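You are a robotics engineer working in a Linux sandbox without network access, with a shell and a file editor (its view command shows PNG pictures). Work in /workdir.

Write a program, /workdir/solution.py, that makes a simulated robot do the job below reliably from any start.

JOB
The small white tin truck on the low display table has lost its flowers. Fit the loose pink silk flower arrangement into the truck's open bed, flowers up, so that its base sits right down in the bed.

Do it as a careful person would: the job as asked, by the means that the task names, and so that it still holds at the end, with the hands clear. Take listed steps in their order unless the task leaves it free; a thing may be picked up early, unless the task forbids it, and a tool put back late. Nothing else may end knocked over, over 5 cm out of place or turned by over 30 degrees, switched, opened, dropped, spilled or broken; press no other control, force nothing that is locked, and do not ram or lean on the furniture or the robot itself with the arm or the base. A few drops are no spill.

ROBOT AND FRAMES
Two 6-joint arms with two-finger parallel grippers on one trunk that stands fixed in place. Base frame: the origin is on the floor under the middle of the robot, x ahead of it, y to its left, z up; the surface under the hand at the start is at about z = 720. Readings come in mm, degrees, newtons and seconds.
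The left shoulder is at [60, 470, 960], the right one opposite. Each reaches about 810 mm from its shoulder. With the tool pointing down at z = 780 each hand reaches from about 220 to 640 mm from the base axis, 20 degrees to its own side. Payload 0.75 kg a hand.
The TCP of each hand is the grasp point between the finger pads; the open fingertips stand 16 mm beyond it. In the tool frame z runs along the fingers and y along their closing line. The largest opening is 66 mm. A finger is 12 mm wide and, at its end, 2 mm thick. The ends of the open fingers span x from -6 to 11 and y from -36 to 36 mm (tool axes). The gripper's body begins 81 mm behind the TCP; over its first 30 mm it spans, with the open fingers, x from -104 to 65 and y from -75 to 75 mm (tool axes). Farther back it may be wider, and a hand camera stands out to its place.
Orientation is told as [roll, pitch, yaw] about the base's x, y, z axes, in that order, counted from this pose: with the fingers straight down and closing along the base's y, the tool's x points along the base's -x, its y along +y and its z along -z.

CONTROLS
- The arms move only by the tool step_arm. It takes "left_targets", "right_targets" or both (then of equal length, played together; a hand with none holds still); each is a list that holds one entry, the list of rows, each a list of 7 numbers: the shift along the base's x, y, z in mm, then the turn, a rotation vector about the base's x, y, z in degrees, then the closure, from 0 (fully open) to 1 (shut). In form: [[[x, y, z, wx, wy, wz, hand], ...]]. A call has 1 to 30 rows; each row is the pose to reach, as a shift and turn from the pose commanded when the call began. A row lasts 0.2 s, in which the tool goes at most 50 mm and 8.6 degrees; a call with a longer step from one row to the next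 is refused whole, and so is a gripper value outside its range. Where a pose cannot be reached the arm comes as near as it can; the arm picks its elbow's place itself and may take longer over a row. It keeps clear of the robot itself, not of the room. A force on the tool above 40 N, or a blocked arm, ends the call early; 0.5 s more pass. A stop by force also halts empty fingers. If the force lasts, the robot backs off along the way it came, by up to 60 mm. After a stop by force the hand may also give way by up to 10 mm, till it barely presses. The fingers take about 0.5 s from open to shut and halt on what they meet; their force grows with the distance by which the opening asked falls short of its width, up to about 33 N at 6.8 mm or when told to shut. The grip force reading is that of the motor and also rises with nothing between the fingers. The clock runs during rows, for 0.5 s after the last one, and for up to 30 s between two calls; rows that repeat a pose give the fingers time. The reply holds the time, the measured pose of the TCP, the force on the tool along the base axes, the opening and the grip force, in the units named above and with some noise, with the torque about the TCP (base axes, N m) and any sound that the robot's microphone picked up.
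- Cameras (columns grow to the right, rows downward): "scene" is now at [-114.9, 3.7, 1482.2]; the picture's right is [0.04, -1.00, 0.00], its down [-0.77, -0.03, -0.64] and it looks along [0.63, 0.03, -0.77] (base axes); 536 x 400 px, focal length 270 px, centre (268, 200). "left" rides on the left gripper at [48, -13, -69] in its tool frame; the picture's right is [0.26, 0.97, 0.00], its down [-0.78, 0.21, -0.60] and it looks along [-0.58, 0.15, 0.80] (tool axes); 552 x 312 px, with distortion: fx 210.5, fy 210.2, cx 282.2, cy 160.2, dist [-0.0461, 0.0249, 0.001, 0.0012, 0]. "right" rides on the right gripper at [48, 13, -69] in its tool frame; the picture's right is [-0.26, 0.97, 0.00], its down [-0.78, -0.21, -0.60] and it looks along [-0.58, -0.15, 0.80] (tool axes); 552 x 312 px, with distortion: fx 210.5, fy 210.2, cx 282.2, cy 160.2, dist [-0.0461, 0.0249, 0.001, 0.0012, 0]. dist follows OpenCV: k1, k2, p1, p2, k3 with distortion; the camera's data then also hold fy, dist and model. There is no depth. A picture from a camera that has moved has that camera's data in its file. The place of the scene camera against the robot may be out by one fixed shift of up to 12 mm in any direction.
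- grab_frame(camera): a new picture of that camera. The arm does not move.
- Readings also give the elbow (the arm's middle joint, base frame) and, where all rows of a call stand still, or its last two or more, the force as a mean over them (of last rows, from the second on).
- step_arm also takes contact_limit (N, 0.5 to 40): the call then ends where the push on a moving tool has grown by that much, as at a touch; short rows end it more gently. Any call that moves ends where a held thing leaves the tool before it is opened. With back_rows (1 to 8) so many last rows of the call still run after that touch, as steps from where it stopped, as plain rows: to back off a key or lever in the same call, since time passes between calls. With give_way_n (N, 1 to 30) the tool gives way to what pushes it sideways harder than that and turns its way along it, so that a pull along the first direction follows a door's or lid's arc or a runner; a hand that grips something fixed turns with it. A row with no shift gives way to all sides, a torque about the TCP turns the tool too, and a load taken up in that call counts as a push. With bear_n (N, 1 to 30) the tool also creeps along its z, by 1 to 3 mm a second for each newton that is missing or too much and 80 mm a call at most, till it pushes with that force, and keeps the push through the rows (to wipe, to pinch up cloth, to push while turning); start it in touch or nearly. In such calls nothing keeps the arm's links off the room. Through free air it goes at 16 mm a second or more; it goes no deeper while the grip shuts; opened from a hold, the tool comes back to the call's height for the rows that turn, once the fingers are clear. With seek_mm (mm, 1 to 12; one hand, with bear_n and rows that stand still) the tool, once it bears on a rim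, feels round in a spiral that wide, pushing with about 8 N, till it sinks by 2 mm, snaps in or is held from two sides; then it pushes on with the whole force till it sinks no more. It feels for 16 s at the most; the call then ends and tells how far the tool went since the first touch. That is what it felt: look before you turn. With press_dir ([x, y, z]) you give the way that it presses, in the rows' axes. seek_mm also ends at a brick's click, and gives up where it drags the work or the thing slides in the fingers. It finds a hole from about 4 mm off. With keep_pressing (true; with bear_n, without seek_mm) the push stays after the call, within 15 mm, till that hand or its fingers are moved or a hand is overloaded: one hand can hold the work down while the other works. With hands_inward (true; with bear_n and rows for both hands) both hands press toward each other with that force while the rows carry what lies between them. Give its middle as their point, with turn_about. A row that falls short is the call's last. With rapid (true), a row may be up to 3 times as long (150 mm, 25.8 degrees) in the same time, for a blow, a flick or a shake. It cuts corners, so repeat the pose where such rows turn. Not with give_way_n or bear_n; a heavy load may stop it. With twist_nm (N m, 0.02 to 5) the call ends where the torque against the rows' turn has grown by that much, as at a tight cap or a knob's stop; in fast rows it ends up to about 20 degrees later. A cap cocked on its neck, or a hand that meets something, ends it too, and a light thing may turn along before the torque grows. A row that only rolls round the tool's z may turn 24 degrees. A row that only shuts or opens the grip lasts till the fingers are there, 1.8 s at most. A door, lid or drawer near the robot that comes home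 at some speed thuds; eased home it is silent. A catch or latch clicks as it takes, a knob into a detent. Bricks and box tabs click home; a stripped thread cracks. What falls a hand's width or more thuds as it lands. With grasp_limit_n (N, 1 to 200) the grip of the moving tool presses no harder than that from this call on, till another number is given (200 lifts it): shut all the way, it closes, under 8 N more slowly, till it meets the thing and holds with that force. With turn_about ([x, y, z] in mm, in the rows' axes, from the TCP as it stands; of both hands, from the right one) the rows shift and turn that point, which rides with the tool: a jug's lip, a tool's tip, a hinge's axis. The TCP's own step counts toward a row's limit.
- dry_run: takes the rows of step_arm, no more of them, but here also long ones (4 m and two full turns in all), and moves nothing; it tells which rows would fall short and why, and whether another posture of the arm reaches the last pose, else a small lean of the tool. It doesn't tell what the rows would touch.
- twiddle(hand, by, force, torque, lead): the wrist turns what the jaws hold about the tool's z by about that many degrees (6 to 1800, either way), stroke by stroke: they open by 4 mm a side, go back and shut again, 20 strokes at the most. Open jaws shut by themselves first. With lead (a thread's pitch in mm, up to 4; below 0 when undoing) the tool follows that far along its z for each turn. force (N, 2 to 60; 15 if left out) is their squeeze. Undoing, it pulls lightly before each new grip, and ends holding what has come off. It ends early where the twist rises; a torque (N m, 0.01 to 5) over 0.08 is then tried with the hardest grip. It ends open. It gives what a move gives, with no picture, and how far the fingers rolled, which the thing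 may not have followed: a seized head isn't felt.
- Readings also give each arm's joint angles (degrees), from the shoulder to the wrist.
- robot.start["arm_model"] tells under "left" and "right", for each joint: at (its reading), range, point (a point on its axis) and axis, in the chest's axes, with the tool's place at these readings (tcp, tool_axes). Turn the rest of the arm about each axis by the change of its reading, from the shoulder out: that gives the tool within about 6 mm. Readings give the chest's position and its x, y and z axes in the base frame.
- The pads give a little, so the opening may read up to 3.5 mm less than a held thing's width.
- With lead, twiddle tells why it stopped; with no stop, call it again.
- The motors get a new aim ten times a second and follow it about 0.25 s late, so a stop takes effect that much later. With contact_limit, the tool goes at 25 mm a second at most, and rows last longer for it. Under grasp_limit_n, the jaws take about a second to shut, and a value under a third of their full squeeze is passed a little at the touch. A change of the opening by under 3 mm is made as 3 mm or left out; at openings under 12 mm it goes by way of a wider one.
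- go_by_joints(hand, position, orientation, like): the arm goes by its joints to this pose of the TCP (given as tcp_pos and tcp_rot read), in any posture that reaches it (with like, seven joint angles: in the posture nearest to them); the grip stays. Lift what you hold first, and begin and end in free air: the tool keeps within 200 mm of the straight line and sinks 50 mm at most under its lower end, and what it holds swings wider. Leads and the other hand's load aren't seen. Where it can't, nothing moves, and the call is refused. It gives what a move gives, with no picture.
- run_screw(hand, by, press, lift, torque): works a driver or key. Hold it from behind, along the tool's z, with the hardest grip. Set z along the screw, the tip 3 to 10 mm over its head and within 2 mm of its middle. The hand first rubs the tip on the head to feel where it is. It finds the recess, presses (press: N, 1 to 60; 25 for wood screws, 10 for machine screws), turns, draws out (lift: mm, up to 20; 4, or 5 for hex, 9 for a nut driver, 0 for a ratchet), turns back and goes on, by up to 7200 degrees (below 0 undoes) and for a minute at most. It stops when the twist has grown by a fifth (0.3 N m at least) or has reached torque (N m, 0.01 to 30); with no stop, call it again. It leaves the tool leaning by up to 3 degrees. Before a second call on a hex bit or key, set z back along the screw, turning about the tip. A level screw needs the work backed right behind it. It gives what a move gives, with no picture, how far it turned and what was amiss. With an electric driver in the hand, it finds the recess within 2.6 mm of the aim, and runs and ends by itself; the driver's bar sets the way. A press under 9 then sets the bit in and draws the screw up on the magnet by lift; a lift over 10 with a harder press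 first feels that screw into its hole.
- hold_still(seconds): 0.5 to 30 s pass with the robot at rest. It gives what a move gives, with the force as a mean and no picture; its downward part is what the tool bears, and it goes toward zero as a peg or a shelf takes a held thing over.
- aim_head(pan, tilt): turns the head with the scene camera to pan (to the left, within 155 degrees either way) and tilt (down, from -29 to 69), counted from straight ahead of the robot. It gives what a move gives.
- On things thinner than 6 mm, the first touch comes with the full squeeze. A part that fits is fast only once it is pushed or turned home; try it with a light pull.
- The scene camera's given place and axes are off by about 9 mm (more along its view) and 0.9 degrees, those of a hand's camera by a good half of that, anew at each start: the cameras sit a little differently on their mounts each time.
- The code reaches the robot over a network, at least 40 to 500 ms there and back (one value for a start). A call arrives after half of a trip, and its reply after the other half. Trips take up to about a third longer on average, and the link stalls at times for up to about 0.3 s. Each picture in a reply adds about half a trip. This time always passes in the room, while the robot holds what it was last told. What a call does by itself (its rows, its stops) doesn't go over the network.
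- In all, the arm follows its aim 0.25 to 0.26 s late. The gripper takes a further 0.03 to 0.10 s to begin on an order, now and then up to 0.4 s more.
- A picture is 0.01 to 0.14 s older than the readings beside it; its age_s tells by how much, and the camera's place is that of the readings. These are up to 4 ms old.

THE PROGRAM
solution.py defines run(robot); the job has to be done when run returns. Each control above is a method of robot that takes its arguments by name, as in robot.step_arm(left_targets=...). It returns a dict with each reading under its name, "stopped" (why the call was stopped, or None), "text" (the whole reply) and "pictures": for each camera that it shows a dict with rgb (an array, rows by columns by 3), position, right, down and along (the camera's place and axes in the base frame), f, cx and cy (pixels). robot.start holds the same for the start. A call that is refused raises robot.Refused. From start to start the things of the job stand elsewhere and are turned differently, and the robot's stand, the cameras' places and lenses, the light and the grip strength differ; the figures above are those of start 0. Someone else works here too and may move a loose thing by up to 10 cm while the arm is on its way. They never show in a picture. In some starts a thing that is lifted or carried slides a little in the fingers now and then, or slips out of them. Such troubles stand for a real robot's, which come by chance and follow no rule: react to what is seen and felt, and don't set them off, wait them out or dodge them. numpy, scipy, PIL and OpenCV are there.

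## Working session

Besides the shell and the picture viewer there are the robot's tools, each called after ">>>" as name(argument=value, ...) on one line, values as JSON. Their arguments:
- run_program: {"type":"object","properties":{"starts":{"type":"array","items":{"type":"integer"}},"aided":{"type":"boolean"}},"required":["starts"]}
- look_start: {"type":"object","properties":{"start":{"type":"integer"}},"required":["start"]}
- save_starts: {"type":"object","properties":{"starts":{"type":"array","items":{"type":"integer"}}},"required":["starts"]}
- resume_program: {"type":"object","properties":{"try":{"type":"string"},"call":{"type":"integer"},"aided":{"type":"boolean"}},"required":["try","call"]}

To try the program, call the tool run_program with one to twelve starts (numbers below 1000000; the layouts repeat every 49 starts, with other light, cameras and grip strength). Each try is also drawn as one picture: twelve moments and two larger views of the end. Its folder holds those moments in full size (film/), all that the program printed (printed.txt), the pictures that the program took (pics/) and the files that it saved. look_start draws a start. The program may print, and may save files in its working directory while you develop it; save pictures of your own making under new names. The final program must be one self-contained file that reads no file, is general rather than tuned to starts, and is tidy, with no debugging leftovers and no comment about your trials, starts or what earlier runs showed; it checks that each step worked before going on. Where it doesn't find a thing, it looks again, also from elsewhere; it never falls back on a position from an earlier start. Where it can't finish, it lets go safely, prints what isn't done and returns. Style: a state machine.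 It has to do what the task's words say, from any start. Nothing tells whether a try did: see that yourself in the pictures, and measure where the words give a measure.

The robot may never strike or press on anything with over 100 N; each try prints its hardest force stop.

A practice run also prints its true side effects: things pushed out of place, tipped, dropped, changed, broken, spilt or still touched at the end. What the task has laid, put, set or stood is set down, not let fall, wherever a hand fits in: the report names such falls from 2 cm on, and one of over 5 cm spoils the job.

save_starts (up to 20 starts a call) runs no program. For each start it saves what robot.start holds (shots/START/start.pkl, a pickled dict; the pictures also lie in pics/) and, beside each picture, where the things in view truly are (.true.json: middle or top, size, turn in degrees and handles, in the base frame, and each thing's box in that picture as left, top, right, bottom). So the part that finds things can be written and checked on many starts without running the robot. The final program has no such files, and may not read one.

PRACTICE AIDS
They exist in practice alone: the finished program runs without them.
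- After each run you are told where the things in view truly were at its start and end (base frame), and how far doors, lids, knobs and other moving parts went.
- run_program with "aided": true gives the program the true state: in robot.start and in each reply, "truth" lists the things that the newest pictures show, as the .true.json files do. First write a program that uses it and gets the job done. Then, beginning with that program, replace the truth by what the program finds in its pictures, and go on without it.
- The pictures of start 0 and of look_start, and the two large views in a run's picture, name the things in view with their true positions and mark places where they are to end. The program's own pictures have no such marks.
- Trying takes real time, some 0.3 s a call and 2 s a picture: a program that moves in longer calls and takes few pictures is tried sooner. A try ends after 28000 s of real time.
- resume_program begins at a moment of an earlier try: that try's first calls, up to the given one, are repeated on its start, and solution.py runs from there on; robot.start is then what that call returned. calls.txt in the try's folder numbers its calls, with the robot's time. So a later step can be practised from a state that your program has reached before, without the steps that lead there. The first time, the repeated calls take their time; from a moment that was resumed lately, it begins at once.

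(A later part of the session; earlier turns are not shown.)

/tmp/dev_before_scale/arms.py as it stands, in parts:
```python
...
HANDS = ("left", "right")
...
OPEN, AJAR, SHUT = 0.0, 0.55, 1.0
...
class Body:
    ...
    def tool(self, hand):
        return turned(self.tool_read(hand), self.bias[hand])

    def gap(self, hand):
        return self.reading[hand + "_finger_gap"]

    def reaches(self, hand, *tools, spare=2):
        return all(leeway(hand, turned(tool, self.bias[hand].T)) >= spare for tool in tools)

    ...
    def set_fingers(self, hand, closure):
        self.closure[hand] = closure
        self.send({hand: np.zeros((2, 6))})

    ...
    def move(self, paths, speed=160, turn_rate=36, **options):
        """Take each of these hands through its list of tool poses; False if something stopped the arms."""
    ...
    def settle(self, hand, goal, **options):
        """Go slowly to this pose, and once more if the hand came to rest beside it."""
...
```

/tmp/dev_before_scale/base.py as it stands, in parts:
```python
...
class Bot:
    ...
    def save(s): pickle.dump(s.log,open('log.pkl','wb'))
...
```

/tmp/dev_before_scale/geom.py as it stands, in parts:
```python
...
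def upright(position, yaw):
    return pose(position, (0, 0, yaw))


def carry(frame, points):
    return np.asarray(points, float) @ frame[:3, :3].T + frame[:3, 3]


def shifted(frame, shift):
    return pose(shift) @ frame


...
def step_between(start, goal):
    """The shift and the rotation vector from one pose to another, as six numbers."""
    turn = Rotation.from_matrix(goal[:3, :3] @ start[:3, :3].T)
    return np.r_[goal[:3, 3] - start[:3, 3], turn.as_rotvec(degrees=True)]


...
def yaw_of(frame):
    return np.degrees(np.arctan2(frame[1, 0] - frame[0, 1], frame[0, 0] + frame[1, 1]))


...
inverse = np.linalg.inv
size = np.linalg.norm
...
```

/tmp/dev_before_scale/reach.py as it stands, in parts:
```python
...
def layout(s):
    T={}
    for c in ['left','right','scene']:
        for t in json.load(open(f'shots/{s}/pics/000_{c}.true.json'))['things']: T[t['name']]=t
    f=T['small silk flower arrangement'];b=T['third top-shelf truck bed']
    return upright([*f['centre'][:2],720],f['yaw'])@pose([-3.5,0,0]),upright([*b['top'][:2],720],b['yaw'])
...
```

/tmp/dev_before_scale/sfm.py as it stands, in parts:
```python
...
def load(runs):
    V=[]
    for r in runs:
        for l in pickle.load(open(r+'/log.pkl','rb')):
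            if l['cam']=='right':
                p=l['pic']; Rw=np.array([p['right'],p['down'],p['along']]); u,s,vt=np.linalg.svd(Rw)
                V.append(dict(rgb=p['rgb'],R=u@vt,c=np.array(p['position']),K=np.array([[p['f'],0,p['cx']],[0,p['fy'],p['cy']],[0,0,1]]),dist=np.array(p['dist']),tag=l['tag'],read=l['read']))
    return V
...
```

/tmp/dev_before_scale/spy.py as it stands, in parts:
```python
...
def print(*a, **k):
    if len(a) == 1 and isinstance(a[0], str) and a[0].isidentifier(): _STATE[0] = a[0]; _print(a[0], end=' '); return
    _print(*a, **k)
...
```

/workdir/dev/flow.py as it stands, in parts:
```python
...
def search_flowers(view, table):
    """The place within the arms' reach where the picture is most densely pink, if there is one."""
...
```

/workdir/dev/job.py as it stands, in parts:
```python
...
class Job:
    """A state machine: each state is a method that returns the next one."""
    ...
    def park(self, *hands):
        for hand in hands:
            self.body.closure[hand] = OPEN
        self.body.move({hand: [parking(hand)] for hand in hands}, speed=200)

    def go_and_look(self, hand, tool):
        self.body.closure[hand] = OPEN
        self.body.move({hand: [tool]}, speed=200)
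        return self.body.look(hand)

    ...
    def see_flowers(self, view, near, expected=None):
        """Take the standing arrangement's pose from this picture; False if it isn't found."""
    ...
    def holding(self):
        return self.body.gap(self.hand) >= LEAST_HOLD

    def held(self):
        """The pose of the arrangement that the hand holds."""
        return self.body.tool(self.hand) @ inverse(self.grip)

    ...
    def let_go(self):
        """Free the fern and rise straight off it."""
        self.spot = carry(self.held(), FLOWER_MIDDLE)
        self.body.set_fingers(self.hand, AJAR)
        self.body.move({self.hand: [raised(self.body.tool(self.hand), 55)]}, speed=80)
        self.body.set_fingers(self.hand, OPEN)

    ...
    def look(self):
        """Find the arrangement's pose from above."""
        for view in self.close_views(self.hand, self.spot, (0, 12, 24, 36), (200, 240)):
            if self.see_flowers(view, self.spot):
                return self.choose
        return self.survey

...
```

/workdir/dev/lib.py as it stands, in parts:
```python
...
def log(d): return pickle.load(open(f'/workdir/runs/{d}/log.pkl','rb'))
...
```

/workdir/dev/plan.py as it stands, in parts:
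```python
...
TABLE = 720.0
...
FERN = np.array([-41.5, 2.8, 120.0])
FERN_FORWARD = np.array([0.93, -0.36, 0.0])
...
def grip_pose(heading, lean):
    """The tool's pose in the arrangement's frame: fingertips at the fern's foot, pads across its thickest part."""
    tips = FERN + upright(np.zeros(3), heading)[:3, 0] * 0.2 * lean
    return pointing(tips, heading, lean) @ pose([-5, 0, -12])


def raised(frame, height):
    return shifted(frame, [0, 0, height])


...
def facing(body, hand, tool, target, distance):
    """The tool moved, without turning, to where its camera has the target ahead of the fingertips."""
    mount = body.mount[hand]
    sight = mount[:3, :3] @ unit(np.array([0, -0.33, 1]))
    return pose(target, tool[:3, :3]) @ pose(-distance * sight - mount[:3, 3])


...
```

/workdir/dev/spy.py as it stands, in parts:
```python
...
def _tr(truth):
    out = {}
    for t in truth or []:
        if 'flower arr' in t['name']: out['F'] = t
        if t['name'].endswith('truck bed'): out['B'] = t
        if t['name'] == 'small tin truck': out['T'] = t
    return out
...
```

>>> run_program(starts=[2,4,9], aided=true)

```text
start 2: the program crashed; ended at 107 s after 55 calls; force stops 0; side effects: posy is still touched; picture: runs/022_start2/film.png
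truly, at the start (base frame, mm): small silk flower arrangement middle [349.0, -147.0, 793.0], turned 4.0 degrees; third top-shelf truck bed top [517.0, 100.0, 751.0], turned 0.0 degrees; small tin truck middle [605.0, 100.0, 804.0], turned 0.0 degrees
truly, at the end (base frame, mm): small silk flower arrangement middle [498.0, 102.0, 894.0], turned -2.0 degrees; third top-shelf truck rear wheels middle [508.0, 100.0, 747.0], turned to 0.0 degrees (shut 0.0, open 360.0); small tin truck middle [605.0, 100.0, 804.0], turned 0.0 degrees; third top-shelf truck front wheels middle [695.0, 100.0, 747.0], turned to 0.0 degrees (shut 0.0, open 360.0)
truly, parts that move: third top-shelf truck rear wheels turns from 0 (shut) to 360 (open) degrees: 0 at the start, 0 to 0 on the way, 0 at the end; third top-shelf truck front wheels turns from 0 (shut) to 360 (open) degrees: 0 at the start, 0 to 0 on the way, 0 at the end

survey@0 #0s 
sight_truck@8 #1l #2r 
look@21 #3r F8.4 true [-171 -247 0] y4 t0 B[517 100 751 0] 
choose@24 right False -21 10 
approach@24 #4r true [-171 -247 0] y4 t0 B[517 100 751 0] 
grasp@29 gap 8.6 
stage@34 g8.6> 
look@42 #5r F11.0 true [-117 -182 0] y-2 t0 B[517 100 751 0] 
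choose@45 left True -21 26 
look@49 #6l F3.3 #7l F8.2 true [-115 -266 0] y-2 t0 B[517 100 751 0] 
choose@56 right False -21 10 
look@62 #8r F12.5 true [-115 -266 0] y-2 t0 B[517 100 751 0] 
choose@64 right False -21 10 
approach@64 #9r true [-115 -266 0] y-2 t0 B[517 100 751 0] 
grasp@68 gap 8.6 
stage@74 g8.6> 
look@81 #10r F12.2 true [-119 -178 0] y-3 t0 B[517 100 751 0] 
choose@84 left True -21 26 
look@88 #11l F11.7 true [-119 -178 0] y-3 t0 B[517 100 751 0] 
choose@92 left True -21 20 
approach@96 #12l true [-119 -178 0] y-3 t0 B[517 100 751 0] 
grasp@98 gap 8.6 
lift_over_bed@104 gap 7.8 
align@107 #13r T76 H9.4 [-28.5 6.6 101.4 3.1 5.2 -1.8] c[-22 2 101] true [-22 2 101] y-2 t6 B[517 100 751 0] g7.8 Traceback (most recent call last):
  File "<frozen runpy>", line 203, in _run_module_as_main
  File "<frozen runpy>", line 88, in _run_code
  File "solution.py", line 1191, in run
    try: _run(_Robot(robot))
         ~~~~^^^^^^^^^^^^^^^
  File "solution.py", line 1112, in run
    Job(robot).run()
    ~~~~~~~~~~~~~~^^
  File "solution.py", line 876, in run
    state = state()
  File "solution.py", line 1163, in w
    nxt = fn(self)
  File "solution.py", line 1078, in align
    self.bring(*[raised(self.seen, lack)] * (lack > 0), HOVER)
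                ~~~~~~~~~~~~~~~~~~~~~~~~~~^~~~~~~~~~~~
TypeError: can't multiply sequence by non-int of type 'numpy.bool'

start 4: the program ran to its end; ended at 87 s after 48 calls; force stops 1, the hardest at 40 N; side effects: none; picture: runs/022_start4/film.png
truly, at the start (base frame, mm): small silk flower arrangement middle [412.0, -213.0, 793.0], turned -19.0 degrees; third top-shelf truck bed top [467.0, 50.0, 751.0], turned 0.0 degrees; third top-shelf truck rear wheels middle [458.0, 50.0, 747.0], turned to 0.0 degrees (shut 0.0, open 360.0); small tin truck middle [555.0, 50.0, 804.0], turned 0.0 degrees; boxwood sprig middle [747.0, -227.0, 740.0], turned 0.0 degrees
truly, at the end (base frame, mm): small silk flower arrangement middle [313.0, -121.0, 793.0], turned -15.0 degrees; third top-shelf truck bed top [467.0, 50.0, 751.0], turned 0.0 degrees; navy ceramic pumpkin middle [578.0, 468.0, 814.0], turned -93.0 degrees
truly, parts that move: third top-shelf truck rear wheels turns from 0 (shut) to 360 (open) degrees: 0 at the start, 0 to 0 on the way, 0 at the end; third top-shelf truck front wheels turns from 0 (shut) to 360 (open) degrees: 0 at the start, 0 to 0 on the way, 0 at the end

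survey@0 #0s 
sight_truck@8 #1l #2r 
look@19 #3r F9.8 true [-58 -263 0] y-19 t0 B[467 50 751 0] 
choose@22 right False -21 10 
approach@22 #4r true [-58 -263 0] y-19 t0 B[467 50 751 0] 
grasp@28 gap 8.6 
stage@33 g5.4> [STOP: stopped in row 1 (right hand): the force on the tool passed its limit at 40 N (the reading] 
look@41 #5r F14.3 true [-115 -190 0] y-19 t0 B[467 50 751 0] 
choose@45 left True -21 26 
look@49 #6l F9.7 true [-115 -190 0] y-19 t0 B[467 50 751 0] 
choose@53 left True -21 26 
approach@56 #7l F7.8 true [-115 -190 0] y-19 t0 B[467 50 751 0] 
grasp@59 gap 7.4 g7.4> 
approach@69 #8l F9.9 true [-109 -192 0] y-25 t0 B[467 50 751 0] 
grasp@70 gap 8.3 
lift_over_bed@76 [STOP: stopped in row 5 (left hand): the held thing left the tool; the commanded pose is now the ] gap 0.0 
align@78 
recover@78 #9r g0.0>

start 9: the program ran to its end; ended at 117 s after 48 calls; force stops 1, the hardest at 40 N; side effects: posy is still touched; picture: runs/022_start9/film.png
truly, at the start (base frame, mm): small silk flower arrangement middle [459.0, -149.0, 793.0], turned 21.0 degrees; third top-shelf truck bed top [517.0, 50.0, 751.0], turned 0.0 degrees; third top-shelf truck rear wheels middle [508.0, 50.0, 747.0], turned to 0.0 degrees (shut 0.0, open 360.0); small tin truck middle [605.0, 50.0, 804.0], turned 0.0 degrees; third top-shelf truck front wheels middle [695.0, 50.0, 747.0], turned to 0.0 degrees (shut 0.0, open 360.0); navy ceramic pumpkin middle [628.0, 468.0, 814.0], turned -93.0 degrees
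truly, at the end (base frame, mm): small silk flower arrangement middle [375.0, -79.0, 871.0], turned -12.0 degrees; third top-shelf truck bed top [517.0, 50.0, 751.0], turned 0.0 degrees; third top-shelf truck rear wheels middle [508.0, 50.0, 747.0], turned to 0.0 degrees (shut 0.0, open 360.0); small tin truck middle [605.0, 50.0, 804.0], turned 0.0 degrees; third top-shelf truck front wheels middle [695.0, 50.0, 747.0], turned to 0.0 degrees (shut 0.0, open 360.0)
truly, parts that move: third top-shelf truck rear wheels turns from 0 (shut) to 360 (open) degrees: 0 at the start, 0 to 0 on the way, 0 at the end; third top-shelf truck front wheels turns from 0 (shut) to 360 (open) degrees: 0 at the start, 0 to 0 on the way, 0 at the end

survey@0 #0s 
sight_truck@10 #1l #2r 
look@22 #3r F12.9 true [12 -217 0] y18 t0 B[517 50 751 0] 
choose@25 right False -21 10 
approach@25 #4r F12.8 true [12 -217 0] y18 t0 B[517 50 751 0] 
grasp@30 gap 7.9 
stage@36 g7.6> 
look@46 #5r F17.5 true [-135 -163 0] y-17 t0 B[517 50 751 0] 
choose@51 left True -21 26 
look@55 #6l F9.4 true [-135 -163 0] y-17 t0 B[517 50 751 0] 
choose@59 left True -21 20 
approach@63 #7l true [-135 -163 0] y-17 t0 B[517 50 751 0] 
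grasp@65 gap 8.2 
lift_over_bed@70 [STOP: stopped in row 8 (left hand): the force on the tool passed its limit at 40 N (the readings] gap 8.2 
align@73 #8r T64 H0.0 true [-141 -125 80] y-12 t4 B[517 50 751 0] g8.2 
align@73 #9r T55 H0.0 true [-141 -126 80] y-12 t4 B[517 50 751 0] g8.2 
align@73 #10r T62 H0.0 true [-141 -126 80] y-12 t4 B[517 50 751 0] g8.2 
align@73 #11r T67 H0.0 true [-142 -126 80] y-12 t4 B[517 50 751 0] g8.2 
align@73 #12r T57 H0.0 true [-142 -126 79] y-12 t4 B[517 50 751 0] g8.2 
align@73 #13r T60 H0.0 true [-142 -127 79] y-12 t4 B[517 50 751 0] g8.2 
align@73 #14r T61 H1.0 true [-142 -127 79] y-12 t4 B[517 50 751 0] g8.2 
align@73 #15r T58 H0.0 true [-143 -127 79] y-12 t4 B[517 50 751 0] g8.2 
align@73 #16r T61 H2.0 true [-144 -128 79] y-12 t4 B[517 50 751 0] g8.2 
align@73 #17r T56 H2.0 true [-144 -128 79] y-12 t4 B[517 50 751 0] g8.2 
align@73 #18r T57 H1.0 true [-144 -128 79] y-12 t4 B[517 50 751 0] g8.2 
align@73 #19r T56 H0.0 true [-144 -128 78] y-12 t4 B[517 50 751 0] g8.2 
align@73 #20r T57 H0.0 true [-145 -128 78] y-12 t4 B[517 50 751 0] g8.2 
align@73 #21r T63 H0.0 true [-145 -128 78] y-12 t4 B[517 50 751 0] g8.2 
align@73 #22r T65 H0.0 true [-145 -129 78] y-12 t4 B[517 50 751 0] g8.2 
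align@73 #23r T65 H0.0 true [-145 -129 78] y-12 t4 B[517 50 751 0] g8.2 Not done: the step 'align' keeps failing
```

```bash
cd /workdir; sed -n 28,34p runs/022_start9/calls.txt | cut -c1-300; python3 - <<'E'
import sys; sys.path.insert(0,'dev')
from lib import *
L=log('022_start9')
for i in (7,8,23): print({k:v for k,v in L[i]['read'].items() if 'left' in k or k=='stopped' or k=='right_tcp_pos'})
E
sed -n 15,22p runs/022_start4/calls.txt | cut -c1-300
```

```text
28 65.3 s grab_frame
29 66.7 s step_arm
30 68.9 s step_arm
31 70.2 s step_arm
32 72.7 s step_arm
33 73.0 s grab_frame
34 75.9 s grab_frame
{'stopped': None, 'left_tcp_pos': [329.4, -90.4, 907.5], 'left_tcp_rot': [-3.9, -19.4, -33.3], 'left_ft_force': [12.8, -29.1, 0.6], 'left_moment': [0.25, 0.22, 0.0], 'left_finger_gap': 66.0, 'left_grip_force': 0.1, 'left_joint angles': [66.6, 46.9, 0.0, 48.2, -7.8, 66.7, 34.6], 'left_elbow': [162.9, 231.9, 1122.0], 'right_tcp_pos': [517.5, -262.3, 954.4], "left joints allow a turn about the tool's z of": [210.0, -140.0]}
{'stopped': 'stopped in row 8 (left hand): the force on the tool passed its limit at 40 N (the readings are from after the stop) (hand on the other arm); the commanded pose is now the measured one', 'left_tcp_pos': [336.8, -68.1, 940.5], 'left_tcp_rot': [-3.4, -16.3, -27.5], 'left_ft_force': [-9.7, 26.5, -7.2], 'left_moment': [-0.16, 0.36, 0.11], 'left_finger_gap': 8.2, 'left_grip_force': 33.1, 'left_joint angles': [65.1, 44.6, 0.0, 45.4, -7.3, 75.1, 38.1], 'left_elbow': [167.1, 239.8, 1132.0], 'right_tcp_pos': [414.0, -111.0, 961.1], "left joints allow a turn about the tool's z of": [210.0, -130.0], 'stopped in row 8 (left hand)': 'the force on the tool passed its limit at 40 N (the readings are from after the stop) (hand on the other arm); the commanded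 pose is now the measured one'}
{'stopped': 'stopped in row 8 (left hand): the force on the tool passed its limit at 40 N (the readings are from after the stop) (hand on the other arm); the commanded pose is now the measured one', 'left_tcp_pos': [336.8, -68.1, 940.5], 'left_tcp_rot': [-3.4, -16.3, -27.5], 'left_ft_force': [-9.7, 26.5, -7.2], 'left_moment': [-0.16, 0.36, 0.11], 'left_finger_gap': 8.2, 'left_grip_force': 33.1, 'left_joint angles': [65.1, 44.6, 0.0, 45.4, -7.3, 75.1, 38.1], 'left_elbow': [167.1, 239.8, 1132.0], 'right_tcp_pos': [414.0, -111.0, 961.1], "left joints allow a turn about the tool's z of": [210.0, -130.0], 'stopped in row 8 (left hand)': 'the force on the tool passed its limit at 40 N (the readings are from after the stop) (hand on the other arm); the commanded pose is now the measured one'}
15 33.3 s step_arm
16 35.2 s step_arm
17 36.4 s step_arm
18 37.7 s step_arm
19 38.5 s step_arm
20 40.2 s step_arm
21 41.4 s step_arm
22 45.3 s step_arm
```

View /workdir/runs/022_start9/film.png

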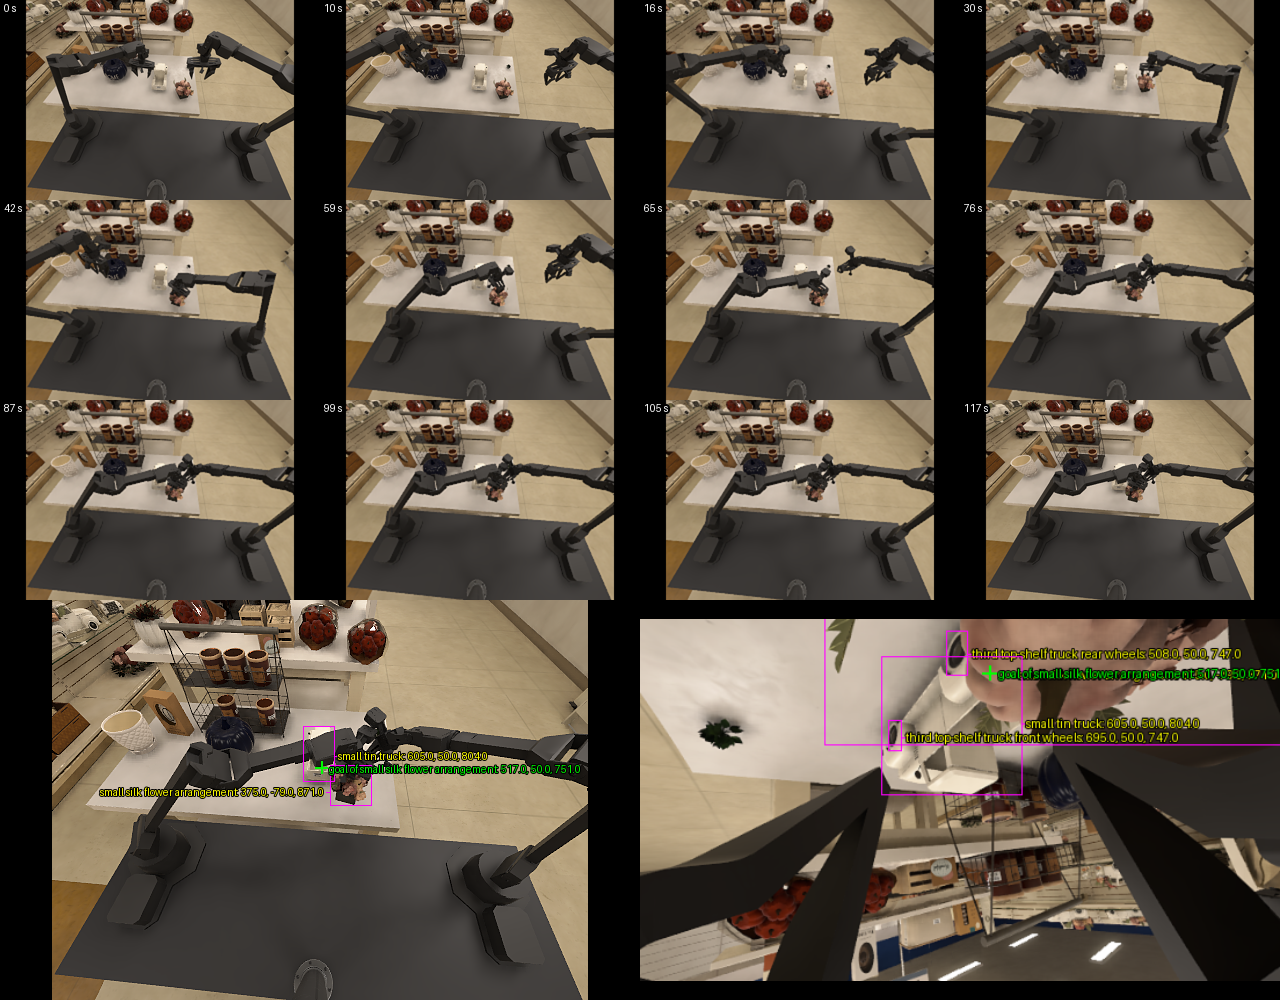

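```bash
cd /workdir; cat > dev/e13.py <<'E'


def run(robot):
    global _say
    _say = lambda *a: None
    j = Job(robot); b = j.body; j.park(*HANDS); h = j.hand = 'right'
    j.spot = search_flowers(b.look('scene'), TABLE); j.look(); home = j.flowers; rng = np.random.default_rng(int(abs(b.reading['right_tcp_pos'][0] * 1000 + home[0, 3] * 77)))
    R = []
    def tru():
        f = _tr(b.robot.last['truth']).get('F'); return np.r_[f['centre'], f['yaw'], f['tilt']] if f else np.full(5, np.nan)
    try:
      for trial in range(14):
        for _ in range(200):
            hd, lean, fw, dz = -21 + rng.uniform(-8, 8), rng.uniform(0, 28), rng.uniform(-6, 7), rng.uniform(-10, 3)
            G = shifted(grip_pose(hd, lean), fw * FERN_FORWARD + [0, 0, dz])
            if b.reaches(h, j.flowers @ G, raised(j.flowers, 55) @ G): break
        else: print('no reach'); break
        for _ in range(3):
            planned = j.flowers
            v = j.go_and_look(h, facing(b, h, planned @ G, j.spot, 175))
            if not j.see_flowers(v, j.spot, planned): j.look(); continue
            if size((j.flowers - planned)[:3, 3]) < 25: break
        goal = j.flowers @ G; b.closure[h] = AJAR; t0 = tru()
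        b.move({h: [raised(goal, 38)]}); b.settle(h, goal); off = step_between(G, inverse(j.flowers) @ b.tool(h)); t1 = tru()
        b.set_fingers(h, SHUT); g0 = b.gap(h); j.grip = inverse(j.flowers) @ b.tool(h); t2 = tru(); p0 = b.tool(h)
        rec = dict(hd=hd, lean=lean, fw=fw, dz=dz, off=off, g0=g0, t0=t0, t1=t1, t2=t2, grip=j.grip, steps=[])
        if g0 > 3:
            base = upright([*home[:2, 3], j.flowers[2, 3]], yaw_of(home))
            for tgt in (raised(j.flowers, 35), shifted(base, [-20, -50, 35]), raised(base, 35), None):
                if tgt is None: b.reading = b.robot.hold_still(seconds=4)
                else: b.move({h: [tgt @ j.grip]}, speed=120)
                rec['steps'].append((b.gap(h), tru(), j.held()))
                if not j.holding(): break
            if j.holding():
                drop = np.nan_to_num(tru()[2] - 793, nan=25); b.move({h: [raised(b.tool(h), -max(drop - 3, 0))]}, speed=60)
        j.flowers = upright([*j.held()[:2, 3], j.flowers[2, 3]], yaw_of(j.held())); j.let_go(); R.append(rec)
        if tru()[4] > 10: print('toppled'); break
    finally:
        _pickle.dump(R, open('grasps.pkl', 'wb')); print(len(R))
E
cd dev; cat geom.py flow.py edge.py block.py truck.py fing.py arms.py plan.py job.py e13.py spy.py > ../solution.py; cd ..; python3 - <<'E'
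import sys; sys.path.insert(0,'dev')
from lib import *
for s in range(49):
    F,T=layout(s)
    if -35<yaw_of(F)<100: print(s,F[:2,3].round(),round(yaw_of(F)),end=' | ')
E
```

```text
2 [ 346. -147.] 4 | 4 [ 409. -212.] -19 | 9 [ 456. -150.] 21 | 16 [ 312. -117.] 20 | 20 [ 297. -156.] 40 | 21 [ 471. -144.] -20 | 22 [ 398. -127.] -9 | 23 [351. -79.] 24 | 25 [ 360. -192.] -31 | 27 [ 326. -122.] 15 | 29 [337. -81.] 91 | 32 [432. -94.] 36 | 34 [ 330. -238.] 71 | 35 [ 356. -243.] 45 | 36 [ 420. -210.] 97 | 38 [ 415. -207.] 26 | 46 [ 445. -171.] 11 | 47 [285. 117.] 51 | 48 [ 486. -151.] 58 | 
```

>>> run_program(starts=[2,4,16,20,25,27,35,38], aided=true)

```text
start 2: the program ran to its end; ended at 408 s after 235 calls; force stops 1, the hardest at 52 N; side effects: none; picture: runs/023_start2/film.png
truly, at the start (base frame, mm): small silk flower arrangement middle [349.0, -147.0, 793.0], turned 4.0 degrees; third top-shelf truck bed top [517.0, 100.0, 751.0], turned 0.0 degrees; small tin truck middle [605.0, 100.0, 804.0], turned 0.0 degrees
truly, at the end (base frame, mm): small silk flower arrangement middle [354.0, -144.0, 793.0], turned 3.0 degrees; third top-shelf truck bed top [517.0, 100.0, 751.0], turned 0.0 degrees; third top-shelf truck rear wheels middle [508.0, 100.0, 747.0], turned to 0.0 degrees (shut 0.0, open 360.0); small tin truck middle [605.0, 100.0, 804.0], turned 0.0 degrees
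truly, parts that move: third top-shelf truck rear wheels turns from 0 (shut) to 360 (open) degrees: 0 at the start, 0 to 0 on the way, 0 at the end
14

start 4: the program ran to its end; ended at 408 s after 237 calls; force stops 0; side effects: none; picture: runs/023_start4/film.png
truly, at the start (base frame, mm): small silk flower arrangement middle [412.0, -213.0, 793.0], turned -19.0 degrees; third top-shelf truck bed top [467.0, 50.0, 751.0], turned 0.0 degrees; third top-shelf truck rear wheels middle [458.0, 50.0, 747.0], turned to 0.0 degrees (shut 0.0, open 360.0); small tin truck middle [555.0, 50.0, 804.0], turned 0.0 degrees; boxwood sprig middle [747.0, -227.0, 740.0], turned 0.0 degrees
truly, at the end (base frame, mm): small silk flower arrangement middle [332.0, -182.0, 793.0], turned -13.0 degrees; third top-shelf truck bed top [467.0, 50.0, 751.0], turned 0.0 degrees; small tin truck middle [555.0, 50.0, 804.0], turned 0.0 degrees; navy ceramic pumpkin middle [578.0, 468.0, 814.0], turned -93.0 degrees; boxwood sprig middle [747.0, -227.0, 740.0], turned 0.0 degrees
truly, parts that move: third top-shelf truck rear wheels turns from 0 (shut) to 360 (open) degrees: 0 at the start, 0 to 0 on the way, 0 at the end; third top-shelf truck front wheels turns from 0 (shut) to 360 (open) degrees: 0 at the start, 0 to 0 on the way, 0 at the end
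14

start 16: the program ran to its end; ended at 314 s after 199 calls; force stops 0; side effects: none; picture: runs/023_start16/film.png
truly, at the start (base frame, mm): small silk flower arrangement middle [315.0, -116.0, 793.0], turned 20.0 degrees; third top-shelf truck bed top [467.0, 100.0, 751.0], turned 0.0 degrees; third top-shelf truck rear wheels middle [458.0, 100.0, 747.0], turned to 0.0 degrees (shut 0.0, open 360.0); small tin truck middle [555.0, 100.0, 804.0], turned 0.0 degrees; third top-shelf truck front wheels middle [645.0, 100.0, 747.0], turned to 0.0 degrees (shut 0.0, open 360.0)
truly, at the end (base frame, mm): small silk flower arrangement middle [311.0, -119.0, 793.0], turned 23.0 degrees; third top-shelf truck bed top [467.0, 100.0, 751.0], turned 0.0 degrees; small tin truck middle [555.0, 100.0, 804.0], turned 0.0 degrees; navy ceramic pumpkin middle [578.0, 518.0, 814.0], turned -93.0 degrees
truly, parts that move: third top-shelf truck rear wheels turns from 0 (shut) to 360 (open) degrees: 0 at the start, 0 to 0 on the way, 0 at the end; third top-shelf truck front wheels turns from 0 (shut) to 360 (open) degrees: 0 at the start, 0 to 0 on the way, 0 at the end
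14

start 20: the program ran to its end; ended at 462 s after 232 calls; force stops 2, the hardest at 48 N; side effects: none; picture: runs/023_start20/film.png
truly, at the start (base frame, mm): small silk flower arrangement middle [300.0, -154.0, 793.0], turned 40.0 degrees; third top-shelf truck bed top [467.0, 100.0, 751.0], turned 0.0 degrees; third top-shelf truck rear wheels middle [458.0, 100.0, 747.0], turned to 0.0 degrees (shut 0.0, open 360.0); small tin truck middle [555.0, 100.0, 804.0], turned 0.0 degrees
truly, at the end (base frame, mm): small silk flower arrangement middle [302.0, -162.0, 793.0], turned 38.0 degrees; third top-shelf truck bed top [467.0, 100.0, 751.0], turned 0.0 degrees; navy ceramic pumpkin middle [578.0, 518.0, 814.0], turned -93.0 degrees
truly, parts that move: third top-shelf truck rear wheels turns from 0 (shut) to 360 (open) degrees: 0 at the start, 0 to 0 on the way, 0 at the end
14

start 25: the program ran to its end; ended at 355 s after 219 calls; force stops 0; side effects: none; picture: runs/023_start25/film.png
truly, at the start (base frame, mm): small silk flower arrangement middle [363.0, -194.0, 793.0], turned -31.0 degrees; third top-shelf truck bed top [417.0, 50.0, 751.0], turned 0.0 degrees; third top-shelf truck rear wheels middle [408.0, 50.0, 747.0], turned to 0.0 degrees (shut 0.0, open 360.0); small tin truck middle [505.0, 50.0, 804.0], turned 0.0 degrees; boxwood sprig middle [697.0, -227.0, 740.0], turned 0.0 degrees
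truly, at the end (base frame, mm): small silk flower arrangement middle [413.0, -165.0, 793.0], turned -33.0 degrees; third top-shelf truck bed top [417.0, 50.0, 751.0], turned 0.0 degrees; small tin truck middle [505.0, 50.0, 804.0], turned 0.0 degrees; third top-shelf truck front wheels middle [595.0, 50.0, 747.0], turned to 0.0 degrees (shut 0.0, open 360.0); navy ceramic pumpkin middle [528.0, 468.0, 814.0], turned -93.0 degrees; candle lid middle [734.0, 330.0, 1059.0], turned -92.0 degrees; jar candle middle [734.0, 330.0, 1004.0], turned -92.0 degrees
truly, parts that move: third top-shelf truck rear wheels turns from 0 (shut) to 360 (open) degrees: 0 at the start, 0 to 0 on the way, 0 at the end; third top-shelf truck front wheels turns from 0 (shut) to 360 (open) degrees: 0 at the start, 0 to 0 on the way, 0 at the end
14

start 27: the program ran to its end; ended at 414 s after 199 calls; force stops 0; side effects: none; picture: runs/023_start27/film.png
truly, at the start (base frame, mm): small silk flower arrangement middle [329.0, -121.0, 793.0], turned 15.0 degrees; third top-shelf truck bed top [467.0, 100.0, 751.0], turned 0.0 degrees; third top-shelf truck rear wheels middle [458.0, 100.0, 747.0], turned to 0.0 degrees (shut 0.0, open 360.0); small tin truck middle [555.0, 100.0, 804.0], turned 0.0 degrees
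truly, at the end (base frame, mm): small silk flower arrangement middle [418.0, -96.0, 793.0], turned 15.0 degrees; third top-shelf truck bed top [467.0, 100.0, 751.0], turned 0.0 degrees; third top-shelf truck rear wheels middle [458.0, 100.0, 747.0], turned to 0.0 degrees (shut 0.0, open 360.0); small tin truck middle [555.0, 100.0, 804.0], turned 0.0 degrees; boxwood sprig middle [747.0, -177.0, 740.0], turned 0.0 degrees; navy ceramic pumpkin middle [578.0, 518.0, 814.0], turned -93.0 degrees
truly, parts that move: third top-shelf truck rear wheels turns from 0 (shut) to 360 (open) degrees: 0 at the start, 0 to 0 on the way, 0 at the end; third top-shelf truck front wheels turns from 0 (shut) to 360 (open) degrees: 0 at the start, 0 to 0 on the way, 0 at the end
14

start 35: the program ran to its end; ended at 359 s after 222 calls; force stops 4, the hardest at 40 N; side effects: none; picture: runs/023_start35/film.png
truly, at the start (base frame, mm): small silk flower arrangement middle [358.0, -241.0, 793.0], turned 45.0 degrees; third top-shelf truck bed top [417.0, 0.0, 751.0], turned 0.0 degrees; small tin truck middle [505.0, 0.0, 804.0], turned 0.0 degrees; boxwood sprig middle [697.0, -277.0, 740.0], turned 0.0 degrees; third top-shelf truck front wheels middle [595.0, 0.0, 747.0], turned to 0.0 degrees (shut 0.0, open 360.0)
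truly, at the end (base frame, mm): small silk flower arrangement middle [353.0, -250.0, 793.0], turned 53.0 degrees; third top-shelf truck bed top [417.0, 0.0, 751.0], turned 0.0 degrees; third top-shelf truck rear wheels middle [408.0, 0.0, 747.0], turned to 0.0 degrees (shut 0.0, open 360.0); navy ceramic pumpkin middle [528.0, 418.0, 814.0], turned -93.0 degrees; small tin truck middle [505.0, 0.0, 804.0], turned 0.0 degrees; boxwood sprig middle [697.0, -277.0, 740.0], turned 0.0 degrees; third top-shelf truck front wheels middle [595.0, 0.0, 747.0], turned to 0.0 degrees (shut 0.0, open 360.0); candle lid middle [734.0, 280.0, 1059.0], turned -92.0 degrees; candle lid middle [742.0, 380.0, 1059.0], turned -88.0 degrees
truly, parts that move: third top-shelf truck front wheels turns from 0 (shut) to 360 (open) degrees: 0 at the start, 0 to 0 on the way, 0 at the end; third top-shelf truck rear wheels turns from 0 (shut) to 360 (open) degrees: 0 at the start, 0 to 0 on the way, 0 at the end
14

start 38: the program ran to its end; ended at 495 s after 256 calls; force stops 0; side effects: none; picture: runs/023_start38/film.png
truly, at the start (base frame, mm): small silk flower arrangement middle [418.0, -205.0, 793.0], turned 26.0 degrees; third top-shelf truck bed top [467.0, 50.0, 751.0], turned 0.0 degrees; third top-shelf truck rear wheels middle [458.0, 50.0, 747.0], turned to 0.0 degrees (shut 0.0, open 360.0); small tin truck middle [555.0, 50.0, 804.0], turned 0.0 degrees; boxwood sprig middle [747.0, -227.0, 740.0], turned 0.0 degrees
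truly, at the end (base frame, mm): small silk flower arrangement middle [416.0, -200.0, 793.0], turned 36.0 degrees; third top-shelf truck bed top [467.0, 50.0, 751.0], turned 0.0 degrees; third top-shelf truck rear wheels middle [458.0, 50.0, 747.0], turned to 0.0 degrees (shut 0.0, open 360.0); small tin truck middle [555.0, 50.0, 804.0], turned 0.0 degrees; navy ceramic pumpkin middle [578.0, 468.0, 814.0], turned -93.0 degrees; third top-shelf truck front wheels middle [645.0, 50.0, 747.0], turned to 0.0 degrees (shut 0.0, open 360.0); boxwood sprig middle [747.0, -227.0, 740.0], turned 0.0 degrees
truly, parts that move: third top-shelf truck rear wheels turns from 0 (shut) to 360 (open) degrees: 0 at the start, 0 to 0 on the way, 0 at the end; third top-shelf truck front wheels turns from 0 (shut) to 360 (open) degrees: 0 at the start, 0 to 0 on the way, 0 at the end
14
```

```bash
cd /workdir; cat > dev/gan.py <<'E'
import sys,glob; sys.path.insert(0,'dev')
from lib import *
import matplotlib; matplotlib.use('Agg'); import matplotlib.pyplot as plt
E
python3 -c "import matplotlib" 2>&1; cat > dev/gan.py <<'E'
import sys,glob; sys.path.insert(0,'dev')
from lib import *
A=[]
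for d in sorted(glob.glob(f'runs/{sys.argv[1]}_*/grasps.pkl')):
    s=int(d.split('start')[1].split('/')[0])
    for k,r in enumerate(pickle.load(open(d,'rb'))):
        tip=carry(r['grip'],[5,0,12])-FERN; fw=tip@FERN_FORWARD; lat=tip@[.36,.93,0]
        st=r['steps']; full=len(st)==4 and st[-1][0]>=4
        slide=[ (x[2][2,3]-(st[0][2][2,3]*0))-(x[1][2]-73) for x in st]
        A.append([s,k,r['hd'],r['lean'],r['fw'],r['dz'],fw,lat,tip[2],r['off'][2],size(r['t2'][:2]-r['t0'][:2]),r['t2'][3]-r['t0'][3],r['g0'],st[0][0] if st else 0,st[-1][0] if full else 0,st[0][1][4] if st else 99,st[-1][1][4] if full else 99,slide[0] if st else 99,slide[-1] if full else 99])
A=np.array(A); np.save('/tmp/A.npy',A)
print('s k hd lean | fw lat z offz | moved dyaw | g0 g1 g4 | tilt1 tilt4 | sag1 sag4')
for a in A[np.lexsort((A[:,6],np.round(A[:,8]/4)))]: print('%2d %2d %3.0f %2.0f | %3.0f %2.0f %3.0f %2.0f | %2.0f %2.0f | %.1f %.1f %.1f | %2.0f %2.0f | %2.0f %2.0f'%(*a[:4],*a[6:],))
E
python3 dev/gan.py 023
```

```text
Traceback (most recent call last):
  File "<string>", line 1, in <module>
    import matplotlib
ModuleNotFoundError: No module named 'matplotlib'
s k hd lean | fw lat z offz | moved dyaw | g0 g1 g4 | tilt1 tilt4 | sag1 sag4
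 4 13 -23  5 |  -4 -2  -9  3 |  1  1 | 0.0 0.0 0.0 | 99 99 | 99 99
 4 11 -27  8 |   6 -0  -8 -5 | 10 -4 | 0.0 0.0 0.0 | 99 99 | 99 99
 2  1 -16  1 |  -4  6  -2  5 |  8  4 | 7.3 7.3 6.0 |  1 16 |  1 19
 4  1 -20  3 |  -3  6  -3  7 |  2 -2 | 7.7 7.7 7.7 |  1  2 |  1  1
20  7 -15 11 |  -3  2  -2  1 |  8  7 | 7.5 7.5 7.5 |  1  1 | -0 -0
27 13 -20  0 |  -2  3  -3  7 |  5  1 | 7.0 7.0 6.1 |  2 10 |  1 12
38  3 -16 18 |  -1 -0  -2 -3 |  0  0 | 7.6 7.6 7.4 |  0 20 |  3 25
25  6 -14 12 |  -1  4  -3  5 |  5 -1 | 8.2 8.2 8.2 |  1  1 |  2  3
20  3 -14 16 |  -0 -0  -2  2 |  2 -1 | 7.5 7.1 7.1 |  0  0 |  0 -1
38  7 -20 17 |  -0 -1  -3  0 |  3 -1 | 7.0 6.8 6.8 |  2  3 |  2  2
25  9 -13  6 |   0  3  -2  6 |  5  0 | 8.2 8.2 0.0 |  1 99 |  2 99
 4  8 -20 11 |   0  4  -3  8 |  2 -1 | 8.3 8.3 8.3 |  2  0 |  3  4
27  1 -22  3 |   0  1  -3  4 |  3 -1 | 7.4 7.4 7.2 |  1  1 |  1  0
20 11 -29 15 |   1  2  -3  6 |  7 -5 | 7.8 7.5 7.1 |  1  1 |  0  0
25  0 -17  4 |   1  1  -5  0 |  6  2 | 24.1 8.2 8.2 | 11  9 |  1  2
16  2 -16  8 |   2  4  -3  9 |  6  0 | 7.4 7.4 7.4 |  1  1 | -1 -2
16  1 -22  2 |   2  4  -3  5 |  5 -1 | 8.3 8.3 8.3 |  1  1 |  0  0
25 13 -13 10 |   2  4  -3  9 |  4 -2 | 8.5 8.5 8.2 |  1  1 |  2  2
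16 12 -17 14 |   2  3  -3  5 |  4 -1 | 8.3 8.3 8.3 |  1  1 | -0 -1
20  1 -23 21 |   3  5  -2  7 |  8 -3 | 7.5 7.5 0.0 |  2 99 |  0 99
35  8 -22  1 |   3  3  -3  5 | 10 -2 | 6.8 6.8 6.8 |  1  1 | -0 -1
16  5 -16 13 |   4  2  -3  4 |  4 -1 | 8.3 8.3 8.3 |  2  1 | -0 -0
35  5 -18 16 |   5  3  -3  5 | 11  1 | 7.7 7.4 7.4 |  2  3 | -2 -2
38 10 -24 22 |   5  0  -4  0 |  0  0 | 0.0 0.0 0.0 | 99 99 | 99 99
 4 10 -16 23 |   6  5  -4  3 |  1  3 | 23.4 7.4 0.0 | 20 99 |  4 99
 2  9 -14 26 |   7  4  -3  4 |  9  4 | 22.9 4.9 4.4 | 13 15 | -0  2
27  6 -23 10 |   7  3  -2  9 |  2 -2 | 8.5 8.5 8.3 |  3  1 |  0  1
16  7 -21 12 |   8  1  -2  4 |  4  0 | 8.5 8.3 8.3 |  2  2 |  1  1
16 13 -28  9 |   9  3  -4  5 |  1  1 | 21.2 6.3 6.3 | 11  9 |  4  4
38  2 -28  2 |  -6 -0  -2  1 |  9 -6 | 6.5 2.9 0.0 |  6 99 | 26 99
38  6 -16 12 |  -3 -0  -0 -2 |  0 -1 | 7.2 7.2 7.2 |  1  2 |  3  3
25  7 -28  1 |  -3 -2  -1 -1 | 12 -13 | 7.1 7.1 7.1 |  2  2 | -3 -2
 4  7 -23  2 |  -2 -1   0 -3 |  7 -3 | 8.3 8.3 8.3 |  0  1 |  1  0
16 11 -21 18 |  -0 -2   1 -1 |  2 -1 | 7.6 7.6 7.6 |  0  1 |  0  0
20  8 -20 19 |   0  0   1 -1 |  1  0 | 8.2 8.2 8.2 |  1  0 |  0  1
35  2 -24  3 |   0 -0  -1  1 |  5 -3 | 8.5 7.9 7.9 |  3  3 |  7  7
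 4  6 -14 25 |   0 -0  -0 -2 |  2  0 | 8.3 8.0 8.3 |  0  1 |  4  4
 2 12 -21  3 |   0 -0   0  2 |  3 -2 | 8.6 8.6 8.6 |  0  0 |  1  0
25  5 -20 24 |   0  4  -1  7 |  2 -1 | 8.2 8.2 8.2 |  1  0 |  4  5
20  9 -24 12 |   1  3  -2  3 |  1 -2 | 8.5 8.2 8.2 |  0  0 |  0  1
35  3 -15 27 |   1  0  -0 -1 |  3  0 | 6.5 6.5 6.7 |  1  1 | -4 -5
 4  2 -16 22 |   1 -0   1 -0 |  0 -1 | 8.0 8.0 8.0 |  0  1 |  5  5
 2  5 -22  2 |   1  2  -2  4 |  2 -1 | 8.6 0.0 0.0 |  0 99 | 28 99
25  1 -24 19 |   1 -3  -1 -3 |  7 -4 | 8.5 8.5 8.5 |  1  1 |  3  4
35  6 -23  6 |   1  1  -1  2 |  3 -1 | 8.5 8.5 8.1 |  0 22 | -1 19
27 12 -26  7 |   1  3  -2  6 |  2 -2 | 8.5 8.3 8.1 |  1  3 | -0  2
20 13 -17 17 |   2 -2   0 -2 |  1  1 | 9.2 8.5 8.5 |  2  2 | -0  0
 2  8 -28 15 |   2 -1   1 -1 |  9 -9 | 8.6 0.0 0.0 |  0 99 | 39 99
20 10 -16 26 |   2  2   0 -0 |  1 -1 | 8.2 8.2 8.2 |  0  1 |  0 -1
20 12 -28 23 |   2  0   1  2 |  4 -5 | 8.5 0.0 0.0 |  0 99 | 38 99
27  2 -27 11 |   2  2  -2  7 |  4 -4 | 7.9 7.7 7.7 |  1  1 | -2 -3
16  9 -23 20 |   2 -1  -1  1 |  1 -2 | 8.5 8.3 8.3 |  1  1 |  0  1
20  2 -17  4 |   3  4  -2  6 |  7 -3 | 13.6 7.1 7.1 |  2  0 | -1  0
38  5 -27  5 |   3  1  -1  3 |  5 -3 | 8.4 8.2 8.2 |  0  1 |  2  1
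38  9 -21  2 |   3 -1  -1  1 |  1  0 | 8.4 8.4 0.0 |  2 99 |  2 99
 2 11 -24 19 |   3  0   0  2 |  0 -1 | 8.6 8.6 8.6 |  2  2 |  6  6
25  4 -24 18 |   3  1  -1  4 |  2 -3 | 8.5 8.5 8.5 |  2  1 |  4  4
16  3 -26  2 |   3  2  -1  2 |  2 -3 | 8.6 8.3 8.3 |  2  1 | -0 -0
 4  3 -26  6 |   3 -3   0 -3 |  7 -4 | 8.6 8.3 8.3 |  2  2 |  2  2
27 11 -26 17 |   3  4  -2  6 |  4 -3 | 7.9 7.7 5.9 |  1 17 | -2 19
25 10 -20 11 |   3  4   0  4 |  1 -2 | 8.5 8.5 8.5 |  4  2 |  2  1
 2 10 -16 24 |   4 -1   1 -1 |  2 -1 | 8.6 8.6 8.6 |  0  2 |  1  2
38  0 -28  5 |   4 -1   0 -2 |  5 -5 | 8.6 8.4 8.4 |  1  1 |  3  2
25  2 -19 15 |   4 -1   0  1 |  1  1 | 8.5 8.5 8.5 |  1  2 |  2  3
25  8 -22 23 |   4  2  -0  5 |  2 -1 | 8.5 8.5 8.5 |  2  1 |  5  5
35  1 -23 21 |   4  2  -2  5 |  6 -2 | 7.9 7.7 0.0 | 14 99 | 16 99
 4  5 -13 19 |   4 -2  -2 -3 |  1  0 | 8.3 8.3 8.3 |  1  0 |  5  5
 4  9 -26  5 |   4 -0   1 -2 |  4 -3 | 8.6 8.3 8.3 |  1  2 |  3  8
25  3 -15 16 |   5 -2   0 -1 |  2  1 | 8.5 8.5 8.5 |  2  2 |  2  2
35 13 -19 20 |   5 -1  -1  2 |  7 -1 | 8.3 8.3 7.9 |  1 22 | -2 19
20  0 -29  1 |   5  2  -1  4 |  5 -4 | 8.8 10.2 8.2 | 18 15 | 16 15
38  1 -21 15 |   5  1  -1  3 |  2 -1 | 8.4 8.4 8.2 |  1  1 |  3  2
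20  5 -21 22 |   5  2  -1  8 |  6 -1 | 8.2 8.2 8.2 |  1  1 |  0 -0
 4  0 -17 10 |   5  1  -1 -0 |  1  0 | 8.6 0.0 0.0 |  0 99 | 38 99
27  4 -27 26 |   6  4  -0  9 |  3 -4 | 8.5 8.3 8.3 |  2  2 | -3  3
25 11 -17  3 |   6  0   0  2 |  0  0 | 8.8 8.5 8.5 |  3  2 |  1  1
25 12 -17  5 |   6  1  -1  6 |  2 -1 | 8.8 8.5 8.5 |  3  3 |  2  5
 4 12 -26 26 |   6 -1  -0 -1 |  4  3 | 18.2 7.0 0.0 |  5 99 |  7 99
27 10 -24 19 |   6  4  -1  9 |  3 -1 | 8.5 8.5 8.3 |  2  5 | -2  3
35  4 -15 12 |   6  1  -2  4 |  3 -1 | 8.6 8.5 8.5 |  2  2 | -1 -1
 2  3 -22 26 |   6  5   0 11 |  6 -2 | 8.6 8.6 8.6 |  2  0 |  2  1
 2  2 -15 25 |   6  4  -1  9 |  6  1 | 8.3 8.3 8.3 |  2  1 |  1 -0
38  8 -27  7 |   6 -1   0  1 |  5 -4 | 8.6 8.4 8.4 |  1  1 |  3  2
16  0 -23 23 |   7  1  -0  6 |  4 -1 | 8.5 8.3 8.3 |  2  1 |  1  1
27  8 -23 25 |   7 -1   1 -0 |  2 -1 | 8.5 8.5 8.5 |  1  1 | -3 -3
16 10 -22 24 |   8 -0   1  1 |  1 -1 | 8.5 8.3 8.3 |  2  1 |  1  1
 2 13 -24 20 |   8  5   0 10 |  4 -2 | 8.6 8.6 8.6 |  3  1 |  2  0
 2  4 -15 23 |   8  4   1  7 |  7  3 | 8.8 8.6 8.6 |  2  1 |  1  0
27  9 -22 24 |   8  5  -1  7 |  5  0 | 8.3 8.3 8.3 |  2  1 | -2 -3
38 11 -28 28 |   8  1   0  1 |  0  0 | 0.0 0.0 0.0 | 99 99 | 99 99
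27  0 -21 11 |   9  5  -2  8 |  5 -1 | 8.5 8.5 8.3 |  2  1 | -0 -1
20  6 -25 19 |   9  3  -0  6 |  4 -1 | 8.5 8.5 8.2 |  1  1 |  1  0
35 10 -13 19 |   9  2  -1  8 |  8 -1 | 16.6 0.0 0.0 |  0 99 | 46 99
27  5 -22 21 |  10  1   2  0 |  1  0 | 8.5 8.5 8.3 |  0  4 | -2  3
35  7 -14  3 |  10  1   1  8 |  5  5 | 8.5 8.3 8.3 |  2  3 | -2 -1
35 12 -14  8 |  11  1  -0  2 |  4  5 | 8.8 8.3 8.3 |  2  4 | -1  1
16  6 -17 24 |  11  7   1 -0 |  5  7 | 15.5 4.9 4.9 | 11 10 | -1 -1
35  0 -14  7 |  11  0   1  8 |  9 -1 | 8.6 8.5 8.3 |  2  4 | -2  0
 4  4 -15 23 |  11  4   0  5 |  6  4 | 8.3 9.3 0.0 |  9 99 | 10 99
38  4 -13 21 |  12  2   1  3 |  5  6 | 8.4 8.2 8.2 |  2  2 |  2  3
20  4 -13 17 |  12  4  -1  8 | 10  1 | 16.7 8.2 8.2 |  2  2 | -0  1
 2  6 -15 17 |  13  1   1  9 |  4  1 | 9.1 8.3 0.0 |  6 99 |  3 99
16  4 -23 25 |  13  5  -0  6 |  2  0 | 16.6 5.0 5.0 | 11  9 |  3  1
 2  0 -20 25 |  13  5  -2  7 |  1  0 | 19.8 5.5 5.5 | 23 21 | -1 -1
27  7 -28 27 |  14  6  -1  9 |  2  1 | 18.2 5.6 4.3 | 23 20 | -7 -7
27  3 -15 21 |  14  5   0  7 |  8  5 | 8.6 8.3 8.3 |  3  2 | -2 -3
16  8 -17 21 |  14  5  -0 10 |  9  2 | 8.5 8.3 8.3 |  4  2 |  0 -0
35 11 -25 16 |  -1  0   5  2 |  9 -3 | 8.8 8.5 8.5 |  4  4 | -3 -2
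35  9 -25  5 |  -0  2   3  0 |  2 -3 | 8.3 8.3 8.3 |  1  0 | -1 -0
38 13 -22 18 |   5  1   5  1 |  0  0 | 0.0 0.0 0.0 | 99 99 | 99 99
38 12 -19 20 |   6  2   2  1 |  0  0 | 0.0 0.0 0.0 | 99 99 | 99 99
 2  7 -15  6 |   2  7  17 20 | 10 -1 | 0.0 0.0 0.0 | 99 99 | 99 99
```

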